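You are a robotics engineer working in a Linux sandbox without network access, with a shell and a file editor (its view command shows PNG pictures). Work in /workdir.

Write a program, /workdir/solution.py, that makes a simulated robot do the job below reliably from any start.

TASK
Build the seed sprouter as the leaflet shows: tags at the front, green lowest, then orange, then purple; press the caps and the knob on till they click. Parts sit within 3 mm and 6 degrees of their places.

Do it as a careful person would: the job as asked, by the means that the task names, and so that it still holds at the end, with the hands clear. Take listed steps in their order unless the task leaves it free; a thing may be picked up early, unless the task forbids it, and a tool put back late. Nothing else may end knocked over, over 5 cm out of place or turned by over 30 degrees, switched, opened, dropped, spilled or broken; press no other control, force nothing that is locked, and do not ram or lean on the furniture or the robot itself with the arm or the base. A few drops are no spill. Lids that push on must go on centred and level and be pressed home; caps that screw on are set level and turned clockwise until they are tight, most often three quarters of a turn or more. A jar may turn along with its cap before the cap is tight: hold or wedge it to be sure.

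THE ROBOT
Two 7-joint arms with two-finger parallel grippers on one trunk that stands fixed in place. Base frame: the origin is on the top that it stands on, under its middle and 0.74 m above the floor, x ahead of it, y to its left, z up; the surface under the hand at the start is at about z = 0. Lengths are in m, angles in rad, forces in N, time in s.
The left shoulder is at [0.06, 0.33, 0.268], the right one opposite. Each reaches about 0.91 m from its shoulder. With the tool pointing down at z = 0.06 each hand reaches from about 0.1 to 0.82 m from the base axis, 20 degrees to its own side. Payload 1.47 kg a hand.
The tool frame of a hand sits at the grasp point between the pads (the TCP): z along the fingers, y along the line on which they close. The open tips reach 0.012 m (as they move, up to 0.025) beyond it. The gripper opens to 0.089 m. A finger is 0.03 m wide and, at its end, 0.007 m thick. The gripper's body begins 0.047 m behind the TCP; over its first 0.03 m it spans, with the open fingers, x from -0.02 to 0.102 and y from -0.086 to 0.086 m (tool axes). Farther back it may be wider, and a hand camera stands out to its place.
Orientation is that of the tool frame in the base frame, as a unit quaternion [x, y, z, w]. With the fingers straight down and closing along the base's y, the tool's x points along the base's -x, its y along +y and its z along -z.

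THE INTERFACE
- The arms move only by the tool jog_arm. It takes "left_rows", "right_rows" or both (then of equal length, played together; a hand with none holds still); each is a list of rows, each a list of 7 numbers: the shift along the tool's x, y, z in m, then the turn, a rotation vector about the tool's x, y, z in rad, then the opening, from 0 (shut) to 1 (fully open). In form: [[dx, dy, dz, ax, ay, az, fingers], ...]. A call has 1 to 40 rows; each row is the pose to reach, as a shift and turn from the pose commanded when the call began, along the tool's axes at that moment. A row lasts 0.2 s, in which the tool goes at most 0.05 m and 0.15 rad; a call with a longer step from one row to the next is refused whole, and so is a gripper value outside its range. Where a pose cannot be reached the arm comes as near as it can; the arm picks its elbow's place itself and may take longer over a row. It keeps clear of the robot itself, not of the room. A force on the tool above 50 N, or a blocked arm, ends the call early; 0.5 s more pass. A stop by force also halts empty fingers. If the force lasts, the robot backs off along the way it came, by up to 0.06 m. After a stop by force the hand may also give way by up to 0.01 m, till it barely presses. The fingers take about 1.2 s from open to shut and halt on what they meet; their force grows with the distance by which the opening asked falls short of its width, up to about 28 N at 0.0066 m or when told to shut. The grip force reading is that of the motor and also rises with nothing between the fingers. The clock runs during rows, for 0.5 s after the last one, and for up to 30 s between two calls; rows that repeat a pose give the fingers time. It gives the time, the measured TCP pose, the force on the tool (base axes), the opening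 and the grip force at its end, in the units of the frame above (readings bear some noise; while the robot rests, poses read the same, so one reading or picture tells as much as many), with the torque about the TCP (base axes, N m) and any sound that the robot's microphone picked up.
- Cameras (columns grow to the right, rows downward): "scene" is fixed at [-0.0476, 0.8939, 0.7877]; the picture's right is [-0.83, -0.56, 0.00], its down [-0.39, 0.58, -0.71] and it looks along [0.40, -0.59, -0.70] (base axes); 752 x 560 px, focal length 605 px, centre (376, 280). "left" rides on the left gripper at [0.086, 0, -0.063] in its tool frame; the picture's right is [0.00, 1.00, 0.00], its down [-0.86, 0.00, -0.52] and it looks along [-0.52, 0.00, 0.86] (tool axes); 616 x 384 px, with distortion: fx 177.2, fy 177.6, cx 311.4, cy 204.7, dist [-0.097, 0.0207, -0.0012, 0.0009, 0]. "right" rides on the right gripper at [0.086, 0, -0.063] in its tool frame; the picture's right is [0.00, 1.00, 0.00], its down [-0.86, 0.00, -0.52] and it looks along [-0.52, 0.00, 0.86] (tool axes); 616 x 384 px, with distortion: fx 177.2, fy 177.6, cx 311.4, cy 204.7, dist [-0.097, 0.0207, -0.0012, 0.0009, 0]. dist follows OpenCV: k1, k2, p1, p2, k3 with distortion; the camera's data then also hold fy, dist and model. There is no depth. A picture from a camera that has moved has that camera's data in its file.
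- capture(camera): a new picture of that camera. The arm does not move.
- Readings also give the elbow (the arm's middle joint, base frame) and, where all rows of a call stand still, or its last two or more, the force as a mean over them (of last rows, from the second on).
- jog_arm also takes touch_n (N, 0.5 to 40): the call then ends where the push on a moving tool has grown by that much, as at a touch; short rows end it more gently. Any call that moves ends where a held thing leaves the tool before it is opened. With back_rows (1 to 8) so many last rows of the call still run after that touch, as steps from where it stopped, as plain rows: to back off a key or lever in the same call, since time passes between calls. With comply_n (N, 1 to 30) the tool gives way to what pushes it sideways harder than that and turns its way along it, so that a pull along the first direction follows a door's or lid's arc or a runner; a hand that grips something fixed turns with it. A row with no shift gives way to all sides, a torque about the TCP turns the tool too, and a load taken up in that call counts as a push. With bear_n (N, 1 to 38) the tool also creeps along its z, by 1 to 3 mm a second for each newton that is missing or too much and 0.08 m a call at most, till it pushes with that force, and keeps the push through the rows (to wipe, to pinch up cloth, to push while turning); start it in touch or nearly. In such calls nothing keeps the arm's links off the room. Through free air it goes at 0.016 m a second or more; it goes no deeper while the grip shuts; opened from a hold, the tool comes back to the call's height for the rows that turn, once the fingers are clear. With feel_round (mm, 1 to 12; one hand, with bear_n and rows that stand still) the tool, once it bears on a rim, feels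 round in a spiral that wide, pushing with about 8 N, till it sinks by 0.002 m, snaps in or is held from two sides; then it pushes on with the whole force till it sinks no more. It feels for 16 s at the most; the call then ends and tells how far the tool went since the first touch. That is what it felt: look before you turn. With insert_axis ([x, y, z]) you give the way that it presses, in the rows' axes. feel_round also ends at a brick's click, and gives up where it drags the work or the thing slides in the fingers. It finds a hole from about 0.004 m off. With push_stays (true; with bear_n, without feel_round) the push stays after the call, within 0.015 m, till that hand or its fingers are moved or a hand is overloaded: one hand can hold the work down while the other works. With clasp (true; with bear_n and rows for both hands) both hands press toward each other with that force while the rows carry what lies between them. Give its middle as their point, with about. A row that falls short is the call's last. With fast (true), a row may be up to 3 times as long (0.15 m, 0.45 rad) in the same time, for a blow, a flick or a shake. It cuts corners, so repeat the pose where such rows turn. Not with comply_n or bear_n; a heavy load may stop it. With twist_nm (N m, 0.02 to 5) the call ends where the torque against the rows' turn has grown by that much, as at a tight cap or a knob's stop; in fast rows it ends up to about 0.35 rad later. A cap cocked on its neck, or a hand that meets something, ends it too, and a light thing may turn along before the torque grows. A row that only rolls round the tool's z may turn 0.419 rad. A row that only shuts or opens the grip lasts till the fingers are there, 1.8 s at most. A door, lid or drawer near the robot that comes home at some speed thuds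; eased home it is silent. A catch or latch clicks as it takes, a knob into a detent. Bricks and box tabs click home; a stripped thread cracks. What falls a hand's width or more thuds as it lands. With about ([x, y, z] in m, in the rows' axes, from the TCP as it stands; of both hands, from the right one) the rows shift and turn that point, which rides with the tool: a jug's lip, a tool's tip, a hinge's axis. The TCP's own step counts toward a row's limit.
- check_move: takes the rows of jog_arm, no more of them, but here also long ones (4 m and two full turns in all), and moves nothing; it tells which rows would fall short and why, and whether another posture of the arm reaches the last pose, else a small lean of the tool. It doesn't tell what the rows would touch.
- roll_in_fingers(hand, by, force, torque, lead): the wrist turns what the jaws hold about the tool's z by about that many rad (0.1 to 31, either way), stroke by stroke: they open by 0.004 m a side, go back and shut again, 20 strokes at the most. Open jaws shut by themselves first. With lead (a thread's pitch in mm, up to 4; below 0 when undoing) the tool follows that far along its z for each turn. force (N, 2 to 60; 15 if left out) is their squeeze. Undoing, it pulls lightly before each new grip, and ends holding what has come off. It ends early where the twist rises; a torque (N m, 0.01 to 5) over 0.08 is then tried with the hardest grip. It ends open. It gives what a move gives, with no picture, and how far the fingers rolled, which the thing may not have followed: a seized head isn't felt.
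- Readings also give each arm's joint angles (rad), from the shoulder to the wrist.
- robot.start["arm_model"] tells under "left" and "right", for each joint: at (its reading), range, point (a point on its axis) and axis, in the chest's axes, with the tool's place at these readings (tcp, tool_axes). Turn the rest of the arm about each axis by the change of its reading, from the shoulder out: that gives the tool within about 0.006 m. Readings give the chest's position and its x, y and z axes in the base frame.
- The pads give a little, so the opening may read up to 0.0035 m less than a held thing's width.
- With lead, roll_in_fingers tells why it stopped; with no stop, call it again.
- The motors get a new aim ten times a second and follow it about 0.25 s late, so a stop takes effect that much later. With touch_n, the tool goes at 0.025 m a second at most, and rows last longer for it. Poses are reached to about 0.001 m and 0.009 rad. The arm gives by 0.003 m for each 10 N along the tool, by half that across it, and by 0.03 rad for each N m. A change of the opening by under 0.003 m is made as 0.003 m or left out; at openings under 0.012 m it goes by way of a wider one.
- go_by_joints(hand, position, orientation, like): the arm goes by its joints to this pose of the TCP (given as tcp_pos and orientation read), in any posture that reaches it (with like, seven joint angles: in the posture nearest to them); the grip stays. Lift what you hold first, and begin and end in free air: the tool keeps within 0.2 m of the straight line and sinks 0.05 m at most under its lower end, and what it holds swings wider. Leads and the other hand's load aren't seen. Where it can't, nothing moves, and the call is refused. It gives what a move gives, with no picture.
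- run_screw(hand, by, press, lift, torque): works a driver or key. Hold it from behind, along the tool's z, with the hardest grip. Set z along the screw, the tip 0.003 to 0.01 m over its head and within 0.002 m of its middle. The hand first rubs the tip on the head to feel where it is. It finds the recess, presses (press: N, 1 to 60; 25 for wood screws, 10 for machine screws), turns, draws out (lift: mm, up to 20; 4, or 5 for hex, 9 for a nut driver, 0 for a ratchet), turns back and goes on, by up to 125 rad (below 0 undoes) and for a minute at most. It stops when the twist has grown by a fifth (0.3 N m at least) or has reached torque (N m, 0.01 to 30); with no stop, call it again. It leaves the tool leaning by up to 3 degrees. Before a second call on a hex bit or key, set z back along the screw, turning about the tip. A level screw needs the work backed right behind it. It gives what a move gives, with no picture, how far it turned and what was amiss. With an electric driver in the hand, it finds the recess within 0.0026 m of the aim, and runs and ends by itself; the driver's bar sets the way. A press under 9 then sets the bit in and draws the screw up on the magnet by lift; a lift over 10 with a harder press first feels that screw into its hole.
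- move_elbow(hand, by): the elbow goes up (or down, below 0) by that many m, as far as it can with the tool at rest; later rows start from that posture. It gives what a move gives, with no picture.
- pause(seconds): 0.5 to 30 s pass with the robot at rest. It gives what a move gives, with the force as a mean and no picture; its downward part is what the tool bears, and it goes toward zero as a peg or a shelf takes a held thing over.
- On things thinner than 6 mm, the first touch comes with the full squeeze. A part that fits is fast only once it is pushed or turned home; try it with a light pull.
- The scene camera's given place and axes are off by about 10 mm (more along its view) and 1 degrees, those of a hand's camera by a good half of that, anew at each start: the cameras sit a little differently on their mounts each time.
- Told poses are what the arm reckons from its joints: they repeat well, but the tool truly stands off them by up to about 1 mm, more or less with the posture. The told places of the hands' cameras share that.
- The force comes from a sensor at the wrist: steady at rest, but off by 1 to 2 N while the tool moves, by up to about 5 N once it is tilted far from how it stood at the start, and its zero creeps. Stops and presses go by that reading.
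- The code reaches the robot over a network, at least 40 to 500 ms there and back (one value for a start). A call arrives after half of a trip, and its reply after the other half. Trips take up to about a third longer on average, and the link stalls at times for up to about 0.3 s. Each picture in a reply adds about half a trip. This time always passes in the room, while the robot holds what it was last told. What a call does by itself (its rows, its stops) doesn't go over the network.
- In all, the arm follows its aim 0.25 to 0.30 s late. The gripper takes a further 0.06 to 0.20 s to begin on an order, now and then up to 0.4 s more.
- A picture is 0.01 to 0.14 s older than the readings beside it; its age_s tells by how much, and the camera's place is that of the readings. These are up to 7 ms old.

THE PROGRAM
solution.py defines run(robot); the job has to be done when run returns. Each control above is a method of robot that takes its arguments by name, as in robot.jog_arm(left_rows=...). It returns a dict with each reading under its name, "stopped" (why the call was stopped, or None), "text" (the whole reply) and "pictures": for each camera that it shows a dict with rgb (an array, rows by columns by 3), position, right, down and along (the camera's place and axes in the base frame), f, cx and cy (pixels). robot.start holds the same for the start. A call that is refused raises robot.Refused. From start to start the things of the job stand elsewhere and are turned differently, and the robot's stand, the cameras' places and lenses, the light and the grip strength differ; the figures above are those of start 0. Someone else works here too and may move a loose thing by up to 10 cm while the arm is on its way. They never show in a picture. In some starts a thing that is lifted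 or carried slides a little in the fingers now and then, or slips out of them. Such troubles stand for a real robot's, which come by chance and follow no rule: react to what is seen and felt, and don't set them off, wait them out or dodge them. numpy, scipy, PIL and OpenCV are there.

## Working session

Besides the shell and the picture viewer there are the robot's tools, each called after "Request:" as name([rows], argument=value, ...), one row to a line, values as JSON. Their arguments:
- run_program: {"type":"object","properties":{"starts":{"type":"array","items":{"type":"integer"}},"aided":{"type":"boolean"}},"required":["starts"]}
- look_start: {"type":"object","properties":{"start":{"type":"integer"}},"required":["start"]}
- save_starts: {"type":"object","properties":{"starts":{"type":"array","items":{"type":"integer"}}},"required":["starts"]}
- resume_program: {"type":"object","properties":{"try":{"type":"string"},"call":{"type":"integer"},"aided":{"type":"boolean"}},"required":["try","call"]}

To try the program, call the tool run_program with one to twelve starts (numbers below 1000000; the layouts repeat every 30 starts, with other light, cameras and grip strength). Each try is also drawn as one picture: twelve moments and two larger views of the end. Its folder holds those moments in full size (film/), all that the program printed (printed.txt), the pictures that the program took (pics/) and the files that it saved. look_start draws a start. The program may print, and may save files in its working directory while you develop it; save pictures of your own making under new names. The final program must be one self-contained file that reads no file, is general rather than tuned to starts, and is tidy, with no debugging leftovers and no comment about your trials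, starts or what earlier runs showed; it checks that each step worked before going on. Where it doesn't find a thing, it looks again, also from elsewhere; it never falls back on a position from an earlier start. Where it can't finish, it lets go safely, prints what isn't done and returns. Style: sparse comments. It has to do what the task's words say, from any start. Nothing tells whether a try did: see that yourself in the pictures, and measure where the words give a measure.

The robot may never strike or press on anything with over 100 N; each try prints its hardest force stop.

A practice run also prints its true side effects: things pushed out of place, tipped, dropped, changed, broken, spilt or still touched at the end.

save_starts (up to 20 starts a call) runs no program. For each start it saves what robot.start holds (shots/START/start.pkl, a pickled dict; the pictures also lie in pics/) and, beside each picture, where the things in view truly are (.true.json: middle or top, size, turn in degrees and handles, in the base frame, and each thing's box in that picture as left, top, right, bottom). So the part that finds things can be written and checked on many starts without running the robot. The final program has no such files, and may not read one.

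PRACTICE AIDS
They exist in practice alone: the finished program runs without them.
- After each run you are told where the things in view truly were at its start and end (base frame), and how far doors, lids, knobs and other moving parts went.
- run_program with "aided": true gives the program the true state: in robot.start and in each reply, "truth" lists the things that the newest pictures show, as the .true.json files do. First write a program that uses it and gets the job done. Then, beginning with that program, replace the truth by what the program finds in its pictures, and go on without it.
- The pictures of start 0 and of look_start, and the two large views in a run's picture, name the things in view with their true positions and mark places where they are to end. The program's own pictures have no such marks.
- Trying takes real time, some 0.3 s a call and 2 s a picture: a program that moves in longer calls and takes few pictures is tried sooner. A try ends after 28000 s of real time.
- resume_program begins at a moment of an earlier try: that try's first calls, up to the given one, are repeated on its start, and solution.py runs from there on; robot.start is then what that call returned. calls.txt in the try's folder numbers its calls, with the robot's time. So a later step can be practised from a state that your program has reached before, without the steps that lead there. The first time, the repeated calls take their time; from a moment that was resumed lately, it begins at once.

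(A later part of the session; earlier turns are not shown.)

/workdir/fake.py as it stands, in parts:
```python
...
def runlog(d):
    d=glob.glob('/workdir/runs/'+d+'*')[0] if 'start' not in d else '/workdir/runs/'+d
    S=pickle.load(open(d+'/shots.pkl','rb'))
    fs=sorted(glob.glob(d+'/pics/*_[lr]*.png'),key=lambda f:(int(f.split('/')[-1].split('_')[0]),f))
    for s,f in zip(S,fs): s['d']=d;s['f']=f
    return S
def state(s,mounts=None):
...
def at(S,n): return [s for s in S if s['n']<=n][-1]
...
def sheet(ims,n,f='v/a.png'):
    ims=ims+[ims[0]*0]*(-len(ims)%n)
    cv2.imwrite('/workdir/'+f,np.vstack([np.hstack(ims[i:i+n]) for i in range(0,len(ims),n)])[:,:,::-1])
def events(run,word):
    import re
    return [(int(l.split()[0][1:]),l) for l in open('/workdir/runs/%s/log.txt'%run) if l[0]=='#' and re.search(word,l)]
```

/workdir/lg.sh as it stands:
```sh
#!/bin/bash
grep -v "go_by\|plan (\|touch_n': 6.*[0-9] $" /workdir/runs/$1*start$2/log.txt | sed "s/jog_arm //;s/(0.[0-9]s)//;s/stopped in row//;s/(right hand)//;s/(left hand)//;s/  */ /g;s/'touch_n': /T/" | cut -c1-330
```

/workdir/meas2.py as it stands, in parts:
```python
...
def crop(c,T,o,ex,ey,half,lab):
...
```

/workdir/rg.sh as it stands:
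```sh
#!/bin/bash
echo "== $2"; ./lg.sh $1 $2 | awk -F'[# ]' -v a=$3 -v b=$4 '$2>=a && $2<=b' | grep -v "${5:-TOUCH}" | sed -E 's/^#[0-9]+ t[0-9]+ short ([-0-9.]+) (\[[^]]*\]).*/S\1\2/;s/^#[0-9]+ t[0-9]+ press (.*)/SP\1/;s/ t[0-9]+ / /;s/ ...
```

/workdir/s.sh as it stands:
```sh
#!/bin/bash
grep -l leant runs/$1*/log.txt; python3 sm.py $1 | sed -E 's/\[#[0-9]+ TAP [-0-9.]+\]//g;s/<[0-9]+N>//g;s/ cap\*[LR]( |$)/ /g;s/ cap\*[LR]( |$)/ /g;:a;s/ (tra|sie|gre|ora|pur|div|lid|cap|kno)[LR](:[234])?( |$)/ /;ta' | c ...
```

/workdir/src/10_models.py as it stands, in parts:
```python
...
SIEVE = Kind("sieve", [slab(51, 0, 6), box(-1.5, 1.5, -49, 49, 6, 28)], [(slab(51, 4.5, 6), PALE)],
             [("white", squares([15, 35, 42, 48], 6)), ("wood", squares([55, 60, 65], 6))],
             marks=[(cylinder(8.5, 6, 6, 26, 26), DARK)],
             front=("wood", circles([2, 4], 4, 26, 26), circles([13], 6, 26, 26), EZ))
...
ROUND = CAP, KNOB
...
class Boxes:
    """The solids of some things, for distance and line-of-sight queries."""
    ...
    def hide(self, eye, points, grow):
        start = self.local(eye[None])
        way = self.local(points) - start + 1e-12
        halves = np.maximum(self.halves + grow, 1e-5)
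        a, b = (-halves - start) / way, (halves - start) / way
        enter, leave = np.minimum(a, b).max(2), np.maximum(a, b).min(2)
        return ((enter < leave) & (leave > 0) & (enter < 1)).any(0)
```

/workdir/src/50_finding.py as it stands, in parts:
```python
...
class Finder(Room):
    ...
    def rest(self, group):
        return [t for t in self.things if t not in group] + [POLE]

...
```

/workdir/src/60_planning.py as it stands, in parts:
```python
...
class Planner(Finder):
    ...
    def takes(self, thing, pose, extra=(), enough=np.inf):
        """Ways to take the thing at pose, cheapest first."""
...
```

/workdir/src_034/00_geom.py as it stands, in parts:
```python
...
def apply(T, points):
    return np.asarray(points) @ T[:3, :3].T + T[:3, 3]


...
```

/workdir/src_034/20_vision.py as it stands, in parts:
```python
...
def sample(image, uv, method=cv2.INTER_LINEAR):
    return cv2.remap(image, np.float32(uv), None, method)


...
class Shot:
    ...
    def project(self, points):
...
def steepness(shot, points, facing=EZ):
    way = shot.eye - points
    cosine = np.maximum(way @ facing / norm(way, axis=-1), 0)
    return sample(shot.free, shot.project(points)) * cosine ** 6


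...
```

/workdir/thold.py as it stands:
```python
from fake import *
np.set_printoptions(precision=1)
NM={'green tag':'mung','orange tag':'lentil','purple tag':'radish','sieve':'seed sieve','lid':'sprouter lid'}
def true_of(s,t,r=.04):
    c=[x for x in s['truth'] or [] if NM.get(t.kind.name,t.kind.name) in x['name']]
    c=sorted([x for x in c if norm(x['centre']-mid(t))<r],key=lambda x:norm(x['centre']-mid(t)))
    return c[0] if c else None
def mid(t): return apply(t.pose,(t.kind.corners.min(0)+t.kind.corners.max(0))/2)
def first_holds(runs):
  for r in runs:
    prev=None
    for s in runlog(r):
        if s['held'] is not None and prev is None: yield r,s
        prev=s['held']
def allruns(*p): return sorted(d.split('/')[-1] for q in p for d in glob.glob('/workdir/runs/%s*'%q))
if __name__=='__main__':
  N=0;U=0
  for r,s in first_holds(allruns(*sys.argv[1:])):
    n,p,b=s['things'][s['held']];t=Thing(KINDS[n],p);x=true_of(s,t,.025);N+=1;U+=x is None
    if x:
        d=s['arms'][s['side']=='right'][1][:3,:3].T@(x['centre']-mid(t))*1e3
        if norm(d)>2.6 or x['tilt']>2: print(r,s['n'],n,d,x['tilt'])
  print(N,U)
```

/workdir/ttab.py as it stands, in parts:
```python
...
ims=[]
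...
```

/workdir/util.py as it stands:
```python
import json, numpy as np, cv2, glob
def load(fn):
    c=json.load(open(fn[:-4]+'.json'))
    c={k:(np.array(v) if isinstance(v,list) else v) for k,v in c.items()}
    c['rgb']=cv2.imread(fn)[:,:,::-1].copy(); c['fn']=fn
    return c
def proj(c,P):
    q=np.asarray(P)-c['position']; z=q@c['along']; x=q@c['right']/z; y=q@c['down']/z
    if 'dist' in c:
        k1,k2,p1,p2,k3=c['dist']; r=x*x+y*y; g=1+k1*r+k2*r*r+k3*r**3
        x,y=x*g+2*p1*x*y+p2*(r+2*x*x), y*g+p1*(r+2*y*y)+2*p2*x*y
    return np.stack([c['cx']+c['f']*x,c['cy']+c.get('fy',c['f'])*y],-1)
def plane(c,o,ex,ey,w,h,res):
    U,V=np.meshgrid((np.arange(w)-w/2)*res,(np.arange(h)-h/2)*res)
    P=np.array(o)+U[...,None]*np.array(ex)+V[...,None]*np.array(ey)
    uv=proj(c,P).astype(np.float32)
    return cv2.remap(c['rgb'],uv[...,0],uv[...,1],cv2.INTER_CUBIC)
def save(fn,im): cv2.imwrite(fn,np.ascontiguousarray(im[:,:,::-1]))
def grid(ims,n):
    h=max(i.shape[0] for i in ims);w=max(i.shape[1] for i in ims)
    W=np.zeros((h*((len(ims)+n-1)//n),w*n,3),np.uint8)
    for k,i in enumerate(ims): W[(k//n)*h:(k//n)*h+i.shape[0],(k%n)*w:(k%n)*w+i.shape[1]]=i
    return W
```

View /workdir/v/a.png

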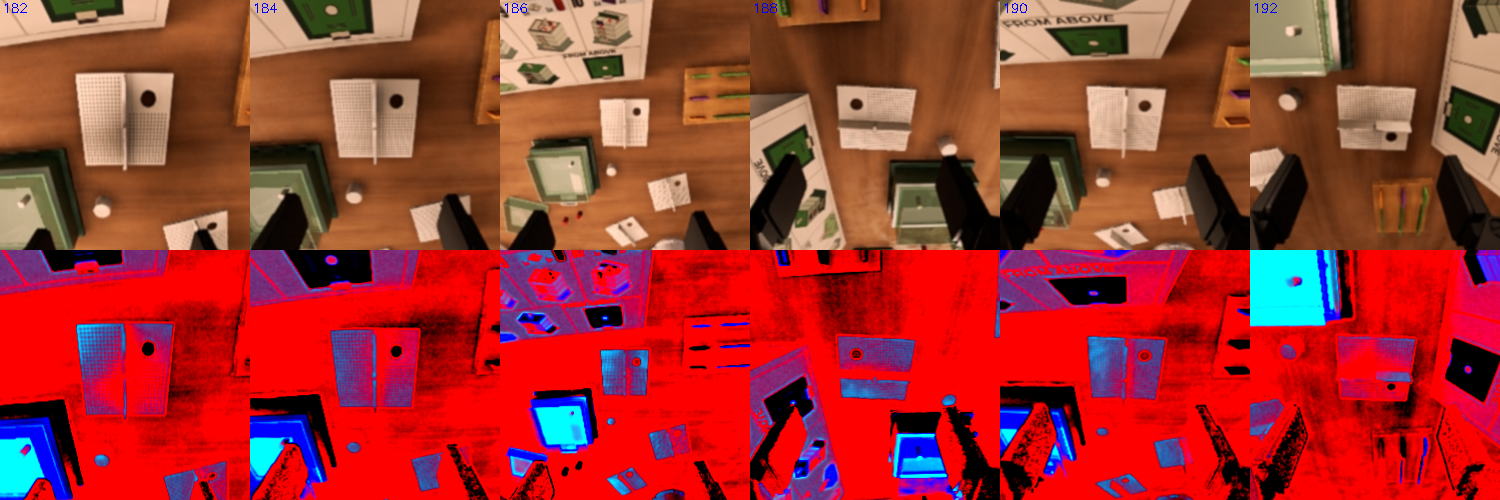

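```bash
cd /workdir && cat > tcast.py <<'E'
from thold import *
np.set_printoptions(precision=2)
rows=[]
for r in allruns('032','035','037'):
    S=runlog(r);n=events(r,'study_basin')[0][0]
    W,_=state(at(S,n+5));m=at(S,n+5)['mounts']
    for side in ('left','right'):
        wood=[];white=[];w0=None
        for s in S[:10]:
            if s['side']!=side: continue
            sh=state(s,m)[1];L=np.log(cv2.GaussianBlur(np.float32(cv2.imread(s['f'])[:,:,::-1]),(0,0),.6)+8)
            g,b=L[...,1]-L[...,0],L[...,2]-L[...,0]
            k=(g<-.2)&(g>-.9)&(g-b>.15)&(L[...,0]>4.3)
            wood.append(np.c_[g[k],b[k],np.exp(L[...,0][k])])
            for t in W.things:
                if t.kind is SIEVE:
                    P=apply(t.pose,SIEVE.paint[0][1]);ok=(steepness(sh,P[None])[0]>.02)&~Boxes(W.rest([t])).hide(sh.eye,P,0)
                    white.append(sample(np.dstack([g,b,np.exp(L[...,0])]),sh.project(P[None]))[0][ok])
        rows.append([int(r.split('start')[1]),*np.median(np.vstack(wood),0),*np.median(np.vstack(white),0),*np.median(wood[0],0),*np.std([np.median(w,0) for w in wood],0)])
R=np.array(rows);np.save('cast.npy',R)
print('mean',R.mean(0)[1:]);print('std',R.std(0)[1:]);print(R.min(0)[1:]);print(R.max(0)[1:])
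print('wood-white',(R[:,1:3]-R[:,4:6]).mean(0),(R[:,1:3]-R[:,4:6]).std(0),'first',(R[:,7:9]-R[:,4:6]).std(0))
for k in (0,1):
    p=np.polyfit(R[:,1+k],R[:,4+k],1);print(p,(np.polyval(p,R[:,1+k])-R[:,4+k]).std())
for k in (4,5): o=np.argsort(R[:,k]);print(R[np.r_[o[:4],o[-3:]],:7])
E
python3 tcast.py
```

```text
mean [ -0.39  -0.87 166.87  -0.04  -0.1  243.78  -0.39  -0.87 167.67   0.01   0.02   8.65]
std [ 0.05  0.08 13.48  0.03  0.06 12.21  0.05  0.09 15.02  0.    0.01  4.16]
[ -0.55  -1.12 137.62  -0.19  -0.34 202.84  -0.55  -1.11 127.81   0.     0.     3.48]
[ -0.28  -0.7  203.86   0.04   0.01 262.62  -0.27  -0.68 202.83   0.03   0.05  24.42]
wood-white [-0.35 -0.77] [0.03 0.04] first [0.03 0.05]
[0.56 0.18] 0.01915104619907658
[0.6  0.41] 0.028489224550399227
[[140.    -0.55  -1.12 154.05  -0.19  -0.34 242.72]
 [135.    -0.41  -0.91 177.04  -0.09  -0.17 240.  ]
 [ 43.    -0.46  -0.98 171.21  -0.08  -0.17 248.7 ]
 [ 45.    -0.45  -1.   179.9   -0.08  -0.18 252.87]
 [ 39.    -0.3   -0.76 192.78  -0.    -0.04 262.08]
 [ 40.    -0.32  -0.73 157.81   0.    -0.02 235.64]
 [139.    -0.28  -0.7  161.38   0.04   0.01 233.92]]
[[140.    -0.55  -1.12 154.05  -0.19  -0.34 242.72]
 [137.    -0.42  -0.96 173.56  -0.07  -0.18 247.85]
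 [ 48.    -0.41  -0.95 158.04  -0.06  -0.18 245.79]
 [ 45.    -0.45  -1.   179.9   -0.08  -0.18 252.87]
 [ 40.    -0.32  -0.73 157.81   0.    -0.02 235.64]
 [ 41.    -0.38  -0.83 203.86  -0.    -0.02 262.62]
 [139.    -0.28  -0.7  161.38   0.04   0.01 233.92]]
```

```bash
cd /workdir && ./s.sh 037 | grep start141 | cut -c880-; ./rg.sh 037 141 100 150 "TOUCH\|refine\|overlook\|looks\|FELL\|EXAM" | cut -c1-100 | uniq -w 14 | head -20; cat > t141.py <<'E'
from thold import *
S=runlog('037_start141');ims=[]
for s in S:
    if 100<s['n']<135:
        W,sh=state(s);ims.append(crop(sh,np.array([.149,.308,.007]),50,2,str(s['n'])))
sheet(ims,7)
S=runlog('037_start140');W,_=state(at(S,48))
for t in W.things:
    if t.kind in ROUND: print(t.kind.name,t.middle,len(W.takes(t,t.pose)))
E
python3 t141.py
```

```text
11 21 1.61] capL:6 oraR[#598 orange tag left the fingers]^x[found z21 t2 e2 t0] ora*L oraL^x[found z13 t0 e1 t0]^x[found z13 t0 e1 t0][moved #663 1 3.12] oraL:4^x[found z13 t0 e1 t0]^x[found z13 t0 e1 t0] sieR^x[found z14 t0 e0 t0][moved #774 48 0.01] sieR^x[found z7 t90 e1 t90]^x[found z7 t90 e1 t90]^x[found z7 t90 e1 t90] purR<thud>[#930 purple tag left the fingers]^x[found z1 t90 e1 t90] pur*L pur*L knoL:2(1.5) t2687
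== 141
#105 down -0.294
#109 rate cap 0 [149.1 306.03 7.3 ] 
#111 rate cap 0 [149.13 306.16 7.3 ] 
#115 rate cap 0.256 [147.58 311.85 12. ] 
#115 find_part [149. 308. 7.] tilt 90 err [ 0. 0. -1.] true tilt 90 (1.9s)
#117 rate cap 0 [149.01 306.13 7.3 ] 
#119 rate cap 0 [149.13 306.81 7.3 ] 
#123 rate cap 0.241 [157.85 312.01 12. ] 
#123 find_part [149. 308. 7.] tilt 90 err [ 0. 0. -1.] true tilt 90 (1.9s)
#125 rate cap 0 [149.27 307.3 7.3 ] 
#127 rate cap 0.631 [147.44 307.54 7.3 ] 
#127 mouth 1.07 False 0.359
#127 TROUBLE no way to take the cap
#129 rate cap 0 [149.08 306.98 7.3 ] 
#131 rate cap 0 [148.95 307.03 7.3 ] 
#135 rate cap 0.871 [148.79 307.5 7.3 ] 
#135 find_part [149. 308. 7.] tilt 90 err [-0. -0. -1.] true tilt 90 (1.9s)
#137 rate cap 0 [148.88 306.74 7.3 ] 
#139 rate cap 0 [149.18 306.56 7.3 ] 
knob [0.1 0.4 0. ] 0
cap [ 0.3 -0.   0. ] 253
cap [ 0.3 -0.2  0. ] 191
cap [ 0.2 -0.   0. ] 189
```

View /workdir/v/a.png

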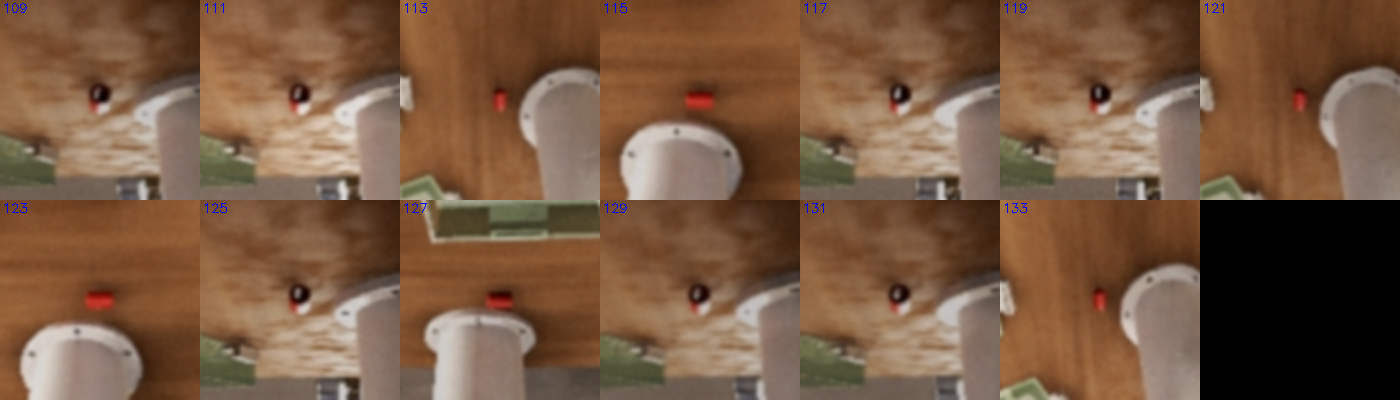

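```bash
cd /workdir && ./rg.sh 037 141 345 420 "TOUCH\|overlook\|FELL\|EXAM" | cut -c1-120 | uniq -w 12 | head -30;  ./rg.sh 037 141 630 900 "TOUCH\|refine\|overlook\|looks\|FELL\|EXAM\|short\|press\|confirm" | cut -c1-100 | uniq -w 12 | head -64
```

```text
== 141
#348 right {} pos [403. -95.3 135.8] F [0.4, 0.2, 0] w 0.0 6 : the held thing left the tool
#348 TROUBLE the cap left the fingers
#352 looks (0.66, [332, -108, 18]) (0.63, [329, -108, 13]) (0.12, [398, 90, 61])
#360 looks (0.38, [328, -109, 13]) (0.13, [328, -107, 18]) (0, [327, -226, 12])
#360 find_part [ 327. -108. 11.] tilt 60 err [-24. 217. -1.] true tilt 0 (3.7s)
#360 plan cap right 0.001 False [ 0.38 -0.12 0. ]
#362 rate cap 0.77 [ 327.12 -107.4 10.71] 
#362 seen 0.759 0.01
#366 DRAGGED [-0.6 0.4 3.3] 0.144
#369 looks (0.61, [380, -111, 12]) (0.58, [383, -114, 7]) (0.17, [371, -99, 7])
#377 looks (0.44, [383, -112, 7]) (0.27, [383, -113, 12]) (0, [327, -226, 12])
#377 find_part [ 382. -112. 11.] tilt 70 err [-0. -0. -1.] true tilt 105 (3.9s)
#377 plan cap right 1.97 False [0.2 0.07 0. ]
#379 rate cap 0.764 [ 382.08 -113.14 10.92] 
#379 seen 1.048 0.032
#381 refine cap 0.857 [0.22 0.28 5.39]
#389 down -3.004
#391 plan cap left 0.087 True [0.39 0.12 0.04]
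#395 rate cap 0 [200. 75. 12.] 
#397 rate cap 0 [200. 75. 12.] 
#399 looks (0.73, [185, 99, 7]) (0.38, [185, 96, 12]) (0.14, [191, 81, 7])
#408 looks (0.69, [184, 98, 7]) (0.14, [186, 97, 12]) (0, [382, -112, 11])
#408 find_part [184. 99. 6.] tilt 92 err [ 35. -209. -2.] true tilt 90 (3.9s)
#411 rate cap 0.48 [185.31 99.29 6.15] 
#411 seen 20.605 1.611
#414 rate cap 0.576 [183.17 99.14 6.15] 
#414 mouth 0.939 True 0.146
#414 plan cap left 1.67 False [0.24 0.03 0.01]
#417 rate cap 0.428 [184.32 99.04 6.15] 
== 141
#630 rate orange tag 0 [200.16 75.86 13. ] 
#642 find_part [200. 76. 13.] tilt 0 err [-1. 1. 0.] true tilt 0 (4.4s)
#645 rate orange tag 0 [199.96 75.04 13. ] 
#647 rate orange tag 0 [199.94 75.81 13. ] 
#658 find_part [200. 75. 13.] tilt 0 err [-1. -0. 0.] true tilt 0 (4.6s)
#663 rate orange tag 0.868 [199.73 75.51 13. ] 
#663 seen 0.582 3.12
#663 plan orange tag left 0.084 True [0.29 0.14 0.09]
#665 rate orange tag 0 [200.59 75.67 13. ] 
#667 rate orange tag 0 [199.63 76.08 13. ] 
#679 find_part [200. 75. 13.] tilt 0 err [-1. 0. 0.] true tilt 0 (4.5s)
#682 rate orange tag 0 [200.44 75.2 13. ] 
#684 rate orange tag 0 [199.93 76. 13. ] 
#695 find_part [200. 75. 13.] tilt 0 err [-1. 0. 0.] true tilt 0 (4.5s)
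#700 rate orange tag 0.902 [200.35 75.61 13. ] 
#700 seen 0.628 0.011
#721 plan divider right 0.245 True [0.37 0.14 0.08]
#723 rate rack 0.914 [ 500.02 -260.24 6.5 ] 
#723 seen 5.345 0.054
#738 plan tray left 0.001 True [0.37 0.14 0.11]
#741 rate tray 0.854 [277.55 505.37 21. ] 
#741 seen 0.439 0.003
#751 hold 0.896 [-0. 0.32 -0.99]
#756 plan sieve right 0.22 True [0.37 0.14 0.11]
#759 rate sieve 0 [304.41 -90.86 14. ] 
#761 rate sieve 0 [304.37 -90.58 14. ] 
#772 find_part [350. -85. 14.] tilt 0 err [-0. -0. -0.] true tilt 0 (8.6s)
#774 rate sieve 0.955 [350.17 -85.44 14. ] 
#774 seen 47.904 0.011
#774 plan sieve right 0.22 True [0.37 0.14 0.11]
#776 rate sieve 0.956 [350.01 -85.43 14. ] 
#776 seen 0.165 0.0
#786 hold 0.729 [-0.34 0.19 -4.93]
#794 TAP -0.6
#803 find_part [149. 308. 7.] tilt 90 err [-0. -0. -1.] true tilt 90 (3.3s)
#807 rate cap 0 [149.13 306.04 7.3 ] 
#809 rate cap 0 [149.08 306.68 7.3 ] 
#817 find_part [149. 307. 7.] tilt 90 err [-0. -1. -1.] true tilt 90 (3.3s)
#820 rate cap 0 [149.17 306.77 7.3 ] 
#823 rate cap 0 [149.12 308.31 7.3 ] 
#831 find_part [149. 307. 7.] tilt 90 err [-0. -1. -1.] true tilt 90 (3.3s)
#834 rate cap 0 [148.88 307.56 7.3 ] 
#836 rate cap 0.652 [147.95 307.38 7.3 ] 
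#836 mouth 1.041 False 0.357
#836 plan cap left 6.09 False [ 0.26 -0.02 0.01]
#838 rate cap 0.867 [149.38 307.63 7.3 ] 
#838 seen 1.501 0.003
#848 down 2.715
#852 rate cap 0.648 [274.95 -21.98 7.3 ] 
#852 mouth 0.753 False 0.154
#852 plan cap right 0.783 False [ 0.28 -0.03 0. ]
#856 rate cap 0.882 [274.68 -21.76 7.3 ] 
#856 seen 0.456 0.02
#866 down -0.62
#868 plan cap left 0.039 True [0.39 0.12 0.11]
#872 rate cap 0.899 [276.76 -24.66 12. ] 
#872 mouth 1.119 False 0.163
#872 seen 1.789 0.0
```

```bash
cd /workdir && ls && wc -l src/*.py && cat build.sh && grep -n "class Shot" -A70 src/*.py | head -150
```

```text
__pycache__
build.sh
cal0.py
cast.npy
dev_chk.py
dev_chk2.py
dev_log.py
dev_resume.py
dev_survey.py
ed.py
ends.py
ex_133.py
ex_51.py
ex_51b.py
ex_base.py
ex_drop.py
ex_go.py
fake.py
k1.txt
k2.txt
kin.py
kin2.py
lay.py
layouts.pkl
lg.sh
lg2.sh
meas.py
meas2.py
meas3.py
mklay.py
pics
pv.py
resume.txt
rg.sh
runs
s.sh
shots
sm.py
solution.py
solution_033.py
solution_034.py
src
src_017
src_023
src_025
src_032
src_033
src_034
start0
t.py
t133.py
t133b.py
t133c.py
t140.py
t141.py
t19.py
t29.py
t9.py
tb48.py
tcast.py
tchk.py
tchk2.py
tex2.py
tex3.py
texam.py
tface.py
thand.py
thold.py
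tlab.py
tleaf.py
tmouth.py
toff.py
toff2.py
tq.py
tstock.py
tstock2.py
ttab.py
ttop.py
util.py
v
   80 src/00_geom.py
  155 src/10_models.py
  266 src/20_vision.py
  218 src/30_arm.py
  120 src/40_motion.py
  377 src/50_finding.py
  210 src/60_planning.py
  346 src/70_task.py
 1772 total
#!/bin/bash
cd /workdir
if [ $# = 0 ]; then cat src/*.py | grep -v "self.note(" > solution.py; else cat src/*.py "$@" > solution.py; fi
python3 -m py_compile solution.py
src/20_vision.py:43:class Shot:
src/20_vision.py-44-    """A hand camera's picture; free marks the pixels that the robot does not cover."""
src/20_vision.py-45-
src/20_vision.py-46-    def __init__(self, picture, arm, links):
src/20_vision.py-47-        self.arm = arm
src/20_vision.py-48-        self.told = np.eye(4)
src/20_vision.py-49-        self.told[:3] = np.transpose([picture[k] for k in ("right", "down", "along", "position")])
src/20_vision.py-50-        self.lens = np.array([[picture["f"], 0, picture["cx"] - 0.5],
src/20_vision.py-51-                              [0, picture["fy"], picture["cy"] - 0.5], [0, 0, 1]])
src/20_vision.py-52-        self.dist = np.array(picture["dist"])
src/20_vision.py-53-        self.image = cv2.GaussianBlur(np.float32(picture["rgb"]), (0, 0), 0.6)
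src/20_vision.py-54-        self.colours = colour_maps(self.image)
src/20_vision.py-55-        self.free = self.uncovered(arm.hand(arm.pose)[:-2], links)
src/20_vision.py-56-
src/20_vision.py-57-    def uncovered(self, hand, links):
src/20_vision.py-58-        rows, columns = self.image.shape[:2]
src/20_vision.py-59-        uv = np.dstack(np.meshgrid(np.arange(0.5, columns, 2), np.arange(0.5, rows, 2)))
src/20_vision.py-60-        rays = cv2.undistortPoints(uv.reshape(-1, 1, 2), self.lens, self.dist)[:, 0]
src/20_vision.py-61-        rays = np.c_[rays, np.ones(len(rays))]
src/20_vision.py-62-        rays /= norm(rays, axis=1, keepdims=True)
src/20_vision.py-63-
src/20_vision.py-64-        def covered(balls, grow):
src/20_vision.py-65-            centres = apply(inv(self.pose), balls[:, :3])
src/20_vision.py-66-            along = np.maximum(rays @ centres.T, 0)
src/20_vision.py-67-            inside = along ** 2 - (centres ** 2).sum(1) + (balls[:, 3] + grow) ** 2
src/20_vision.py-68-            entry = np.where(inside > 0, along - np.sqrt(abs(inside)), 9).min(1)
src/20_vision.py-69-            hit = (entry < 9) & (apply(self.pose, rays * entry[:, None])[:, 2] > 0)
src/20_vision.py-70-            hit = hit.reshape(uv.shape[:2])
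src/20_vision.py-71-            return cv2.resize(np.uint8(hit), (columns, rows), interpolation=cv2.INTER_NEAREST)
src/20_vision.py-72-
src/20_vision.py-73-        fingers = cv2.dilate(covered(hand, 0.012) & (self.image.max(2) < 40), np.ones((5, 5)))
src/20_vision.py-74-        free = np.float32((fingers | covered(hand, 0.002) | covered(links, -0.005)) == 0)
src/20_vision.py-75-        free[:3] = free[-45:] = free[:, :3] = free[:, -3:] = 0
src/20_vision.py-76-        return free
src/20_vision.py-77-
src/20_vision.py-78-    @property
src/20_vision.py-79-    def pose(self):
src/20_vision.py-80-        return self.told @ twist(self.arm.mount)
src/20_vision.py-81-
src/20_vision.py-82-    @property
src/20_vision.py-83-    def eye(self):
src/20_vision.py-84-        return self.pose[:3, 3]
src/20_vision.py-85-
src/20_vision.py-86-    def project(self, points):
src/20_vision.py-87-        q = apply(inv(self.pose), points)
src/20_vision.py-88-        x, y = (np.clip(q[..., k] / np.maximum(q[..., 2], 1e-6), -5, 5) for k in (0, 1))
src/20_vision.py-89-        k1, k2, p1, p2, k3 = self.dist
src/20_vision.py-90-        r = x * x + y * y
src/20_vision.py-91-        scale = 1 + r * (k1 + r * (k2 + r * k3)) + 2 * (p1 * y + p2 * x)
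src/20_vision.py-92-        bent = np.stack([x * scale + p2 * r, y * scale + p1 * r], -1)
src/20_vision.py-93-        return bent @ self.lens[:2, :2] + self.lens[:2, 2]
src/20_vision.py-94-
src/20_vision.py-95-    def outline(self, corners):
src/20_vision.py-96-        """Points along the silhouette of a convex body, and its direction at each."""
src/20_vision.py-97-        q = apply(inv(self.pose), corners)
src/20_vision.py-98-        if q[:, 2].min() < 0.01:
src/20_vision.py-99-            return np.zeros((2, 0, 3))
src/20_vision.py-100-        a = corners[cv2.convexHull(np.float32(q[:, :2] / q[:, 2:]), returnPoints=False)[:, 0]]
src/20_vision.py-101-        b = np.roll(a, -1, axis=0)
src/20_vision.py-102-        lengths = np.minimum(norm(self.project(b) - self.project(a), axis=1), 160) + 1e-9
src/20_vision.py-103-        along = np.arange(1.5, lengths.sum(), 3)
src/20_vision.py-104-        side = np.searchsorted(lengths.cumsum(), along)
src/20_vision.py-105-        rest = (lengths.cumsum()[side] - along) / lengths[side]
src/20_vision.py-106-        return b[side] - (b - a)[side] * rest[:, None], (b - a)[side]
src/20_vision.py-107-
src/20_vision.py-108-    def edges(self, thing, own, others, radius):
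src/20_vision.py-109-        """The thing's edge points in view: gradient and offset (px) to the picture's edges."""
src/20_vision.py-110-        eye = self.eye
src/20_vision.py-111-        close = radius <= 3 and norm(thing.middle - eye) < 0.25
src/20_vision.py-112-        pieces = []
src/20_vision.py-113-        for figures, depth in ((thing.kind.bodies, 2), (thing.kind.marks * int(close), 1)):
```

```bash
cd /workdir && cat fake.py && cat t140.py && cat tstock2.py && cat tlab.py
```

```text
from util import *
import pickle,time,sys
exec(''.join(open(f).read() for f in sorted(glob.glob('/workdir/src/*.py'))))
np.set_printoptions(precision=4,suppress=True,linewidth=170)
class Fake:
    class Refused(Exception): pass
    def __init__(s,n): s.start=pickle.load(open(f'/workdir/shots/{n%30}/start.pkl','rb'))
def truth(s):
    T={}
    for f in glob.glob(f'/workdir/shots/{s%30}/pics/*.true.json'):
        for t in json.load(open(f))['things']:
            t['pose']=flat(*t['centre'],t['yaw']*DEG)
            if 'tray' in t['name']: t['pose']=t['pose']@shift(y=.0125)
            T[(t['name'],tuple(t['centre']))]=t
    return list(T.values())
def mkshots(W,S):
    out=[]
    for side,pic,st in S:
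        for a,(q,p,w) in zip(W.arms,st): a.q,a.pose,a.width=q,p,w;a.aim=p;a.opening=w
        a=W.arms[side=='right'];o=W.other(a)
        out.append(Shot(pic,a,np.vstack([a.forward(a.q)[1],o.balls(o.q),a.column,o.column])))
    return out
def draw(shot,things,z=1,r=2):
    im=cv2.resize((shot.image*(.6+.4*shot.free[...,None])).astype(np.uint8),None,fx=z,fy=z,interpolation=cv2.INTER_CUBIC)
    for t in things:
        e=shot.edges(t,Boxes([x for x in things if x.base is t.base and len(x.kind.bodies+x.kind.marks)>1]),Boxes([o for o in things if o is not t]),r)
        if e:
            for u,o in zip(shot.project(e[0]),e[2]): cv2.circle(im,tuple(int(round((b+.5)*z-.5)) for b in u),0 if z<2 else 1,(0,0,255) if abs(o)<1 else (255,0,255),-1)
    return im
KINDS={k.name:k for k in KIT+TAGS+[DIVIDER]}
def runlog(d):
    d=glob.glob('/workdir/runs/'+d+'*')[0] if 'start' not in d else '/workdir/runs/'+d
    S=pickle.load(open(d+'/shots.pkl','rb'))
    fs=sorted(glob.glob(d+'/pics/*_[lr]*.png'),key=lambda f:(int(f.split('/')[-1].split('_')[0]),f))
    for s,f in zip(S,fs): s['d']=d;s['f']=f
    return S
def state(s,mounts=None):
    W=Builder(Fake(int(s['d'].split('start')[-1])));W.note=print
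    for a,m in zip(W.arms,mounts or s['mounts']): a.mount=m
    pic=dict(s['pic']);pic['rgb']=cv2.imread(s['f'])[:,:,::-1].copy()
    W.things=[Thing(KINDS[n],p) for n,p,b in s['things']]
    for t,(n,p,b) in zip(W.things,s['things']):
        if b!=n: t.base=next(x for x in W.things if x.kind.name==b)
    sh=mkshots(W,[(s['side'],pic,s['arms'])])[0]
    if s['held'] is not None: sh.arm.held=W.things[s['held']];sh.arm.hold=inv(sh.arm.pose)@sh.arm.held.pose
    W.table=s.get('table') if s.get('table') is not None else np.float32([[0,-.6],[.75,-.6],[.75,.7],[0,.7]])[:,None]
    return W,sh
def at(S,n): return [s for s in S if s['n']<=n][-1]
def crop(sh,p,r=24,z=4,txt='',im=None,g=1):
    u=sh.project(p);im=sh.image if im is None else im
    c=cv2.getRectSubPix(np.uint8(255*(np.clip(im,0,255)/255)**g),(2*r,2*r),(float(u[0]),float(u[1])));c=cv2.resize(c,None,fx=z,fy=z,interpolation=cv2.INTER_CUBIC)
    cv2.putText(c,txt,(2,12),0,.42,(0,0,255),1);return c
def sheet(ims,n,f='v/a.png'):
    ims=ims+[ims[0]*0]*(-len(ims)%n)
    cv2.imwrite('/workdir/'+f,np.vstack([np.hstack(ims[i:i+n]) for i in range(0,len(ims),n)])[:,:,::-1])
def events(run,word):
    import re
    return [(int(l.split()[0][1:]),l) for l in open('/workdir/runs/%s/log.txt'%run) if l[0]=='#' and re.search(word,l)]
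from thold import *
np.set_printoptions(precision=2)
S=runlog('037_start140');ims=[];ims2=[]
for n in (182,184,186,188,190,192):
    s=at(S,n);W,sh=state(s);W0,_=state(at(S,182))
    t=min([t for t in W0.things if t.kind is SIEVE],key=lambda t:norm(t.middle-[.506,-.197,0]))
    scene=W0.rest([t]);tr=Thing(SIEVE,t.pose)
    sup=adjust([[tr]],[sh],scene,(5,3,2))
    px=sample(sh.image,sh.project(apply(tr.pose,SIEVE.paint[0][1])[None]))[0]
    l=np.log(px+8)
    print(n,sup,[round(coverage([sh],Boxes(scene),*e),2) for e in paint_of([tr])],np.median(px,0),np.median(l[:,1]-l[:,0]),np.median(l[:,2]-l[:,0]),np.median(sh.image[...,0][sh.colours['wood']>.9]))
    ims.append(crop(sh,t.middle,125,1,str(n)));ims2.append(crop(sh,t.middle,125,1,im=np.dstack([sh.colours['wood'],sh.colours['white'],sh.colours['pale']])*255))
sheet(ims+ims2,6)
from thold import *
def go(r):
    S=runlog(r);W=Builder(Fake(int(r.split('start')[1])));W.note=lambda *a:0
    shots=mkshots(W,[(s['side'],dict(s['pic'],rgb=cv2.imread(s['f'])[:,:,::-1].copy()),s['arms']) for s in S[:10]])
    m=W.take_stock(shots)[0];ref=[s for s in S if len(s['things'])>=20][0]['things']
    bad=[(t.kind.name,(t.middle*1e3).round()) for t in W.things if min(norm(Thing(t.kind,p).middle-t.middle)+(.05*gap(p,t.pose)[1] if t.kind in(TRAY,SIEVE) else 0) for n,p,b in ref if n==t.kind.name)>.008]
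    return r,[g[0].kind.name for g in m],bad
if __name__=='__main__':
    import multiprocessing as mp;cv2.setNumThreads(1)
    with mp.Pool(2) as p:
        for o in p.imap(go,allruns(*sys.argv[1:])): print(*o)
from thold import *
np.set_printoptions(precision=2)
for r in allruns(*sys.argv[1:]):
    S=runlog(r)
    n=events(r,'study_basin')[0][0]
    W,_=state(at(S,n+5));m=at(S,n+5)['mounts'];b=W.basin
    shots=[state(s,m)[1] for s in S if s['n']<=n]
    for sh in shots:
        red,green,blue=np.log(sh.image+8).transpose(2,0,1)
        wood=sh.colours['wood']
        light=sh.image[...,0]/np.median(np.append(sh.image[...,0][wood>.9],170))
        sh.colours['label']=np.float32(ramp(green-red,.2,.05)*ramp(light,.15,.35))
    _,on,beside,facing=b.kind.front
    out=[]
    for colour in ('pale','not teal','label'):
        v=[]
        for k in range(4):
            T=b.pose@turn(EZ*k*PI/2);boxes=Boxes(W.rest([b])+[Thing(BASIN,T)])
            a,c=[coverage(shots,boxes,colour,apply(T,p),T[:3,:3]@facing) for p in (on,beside)]
            v.append(a*(1-c))
        out.append(np.array(v))
    print(r,*out)
```

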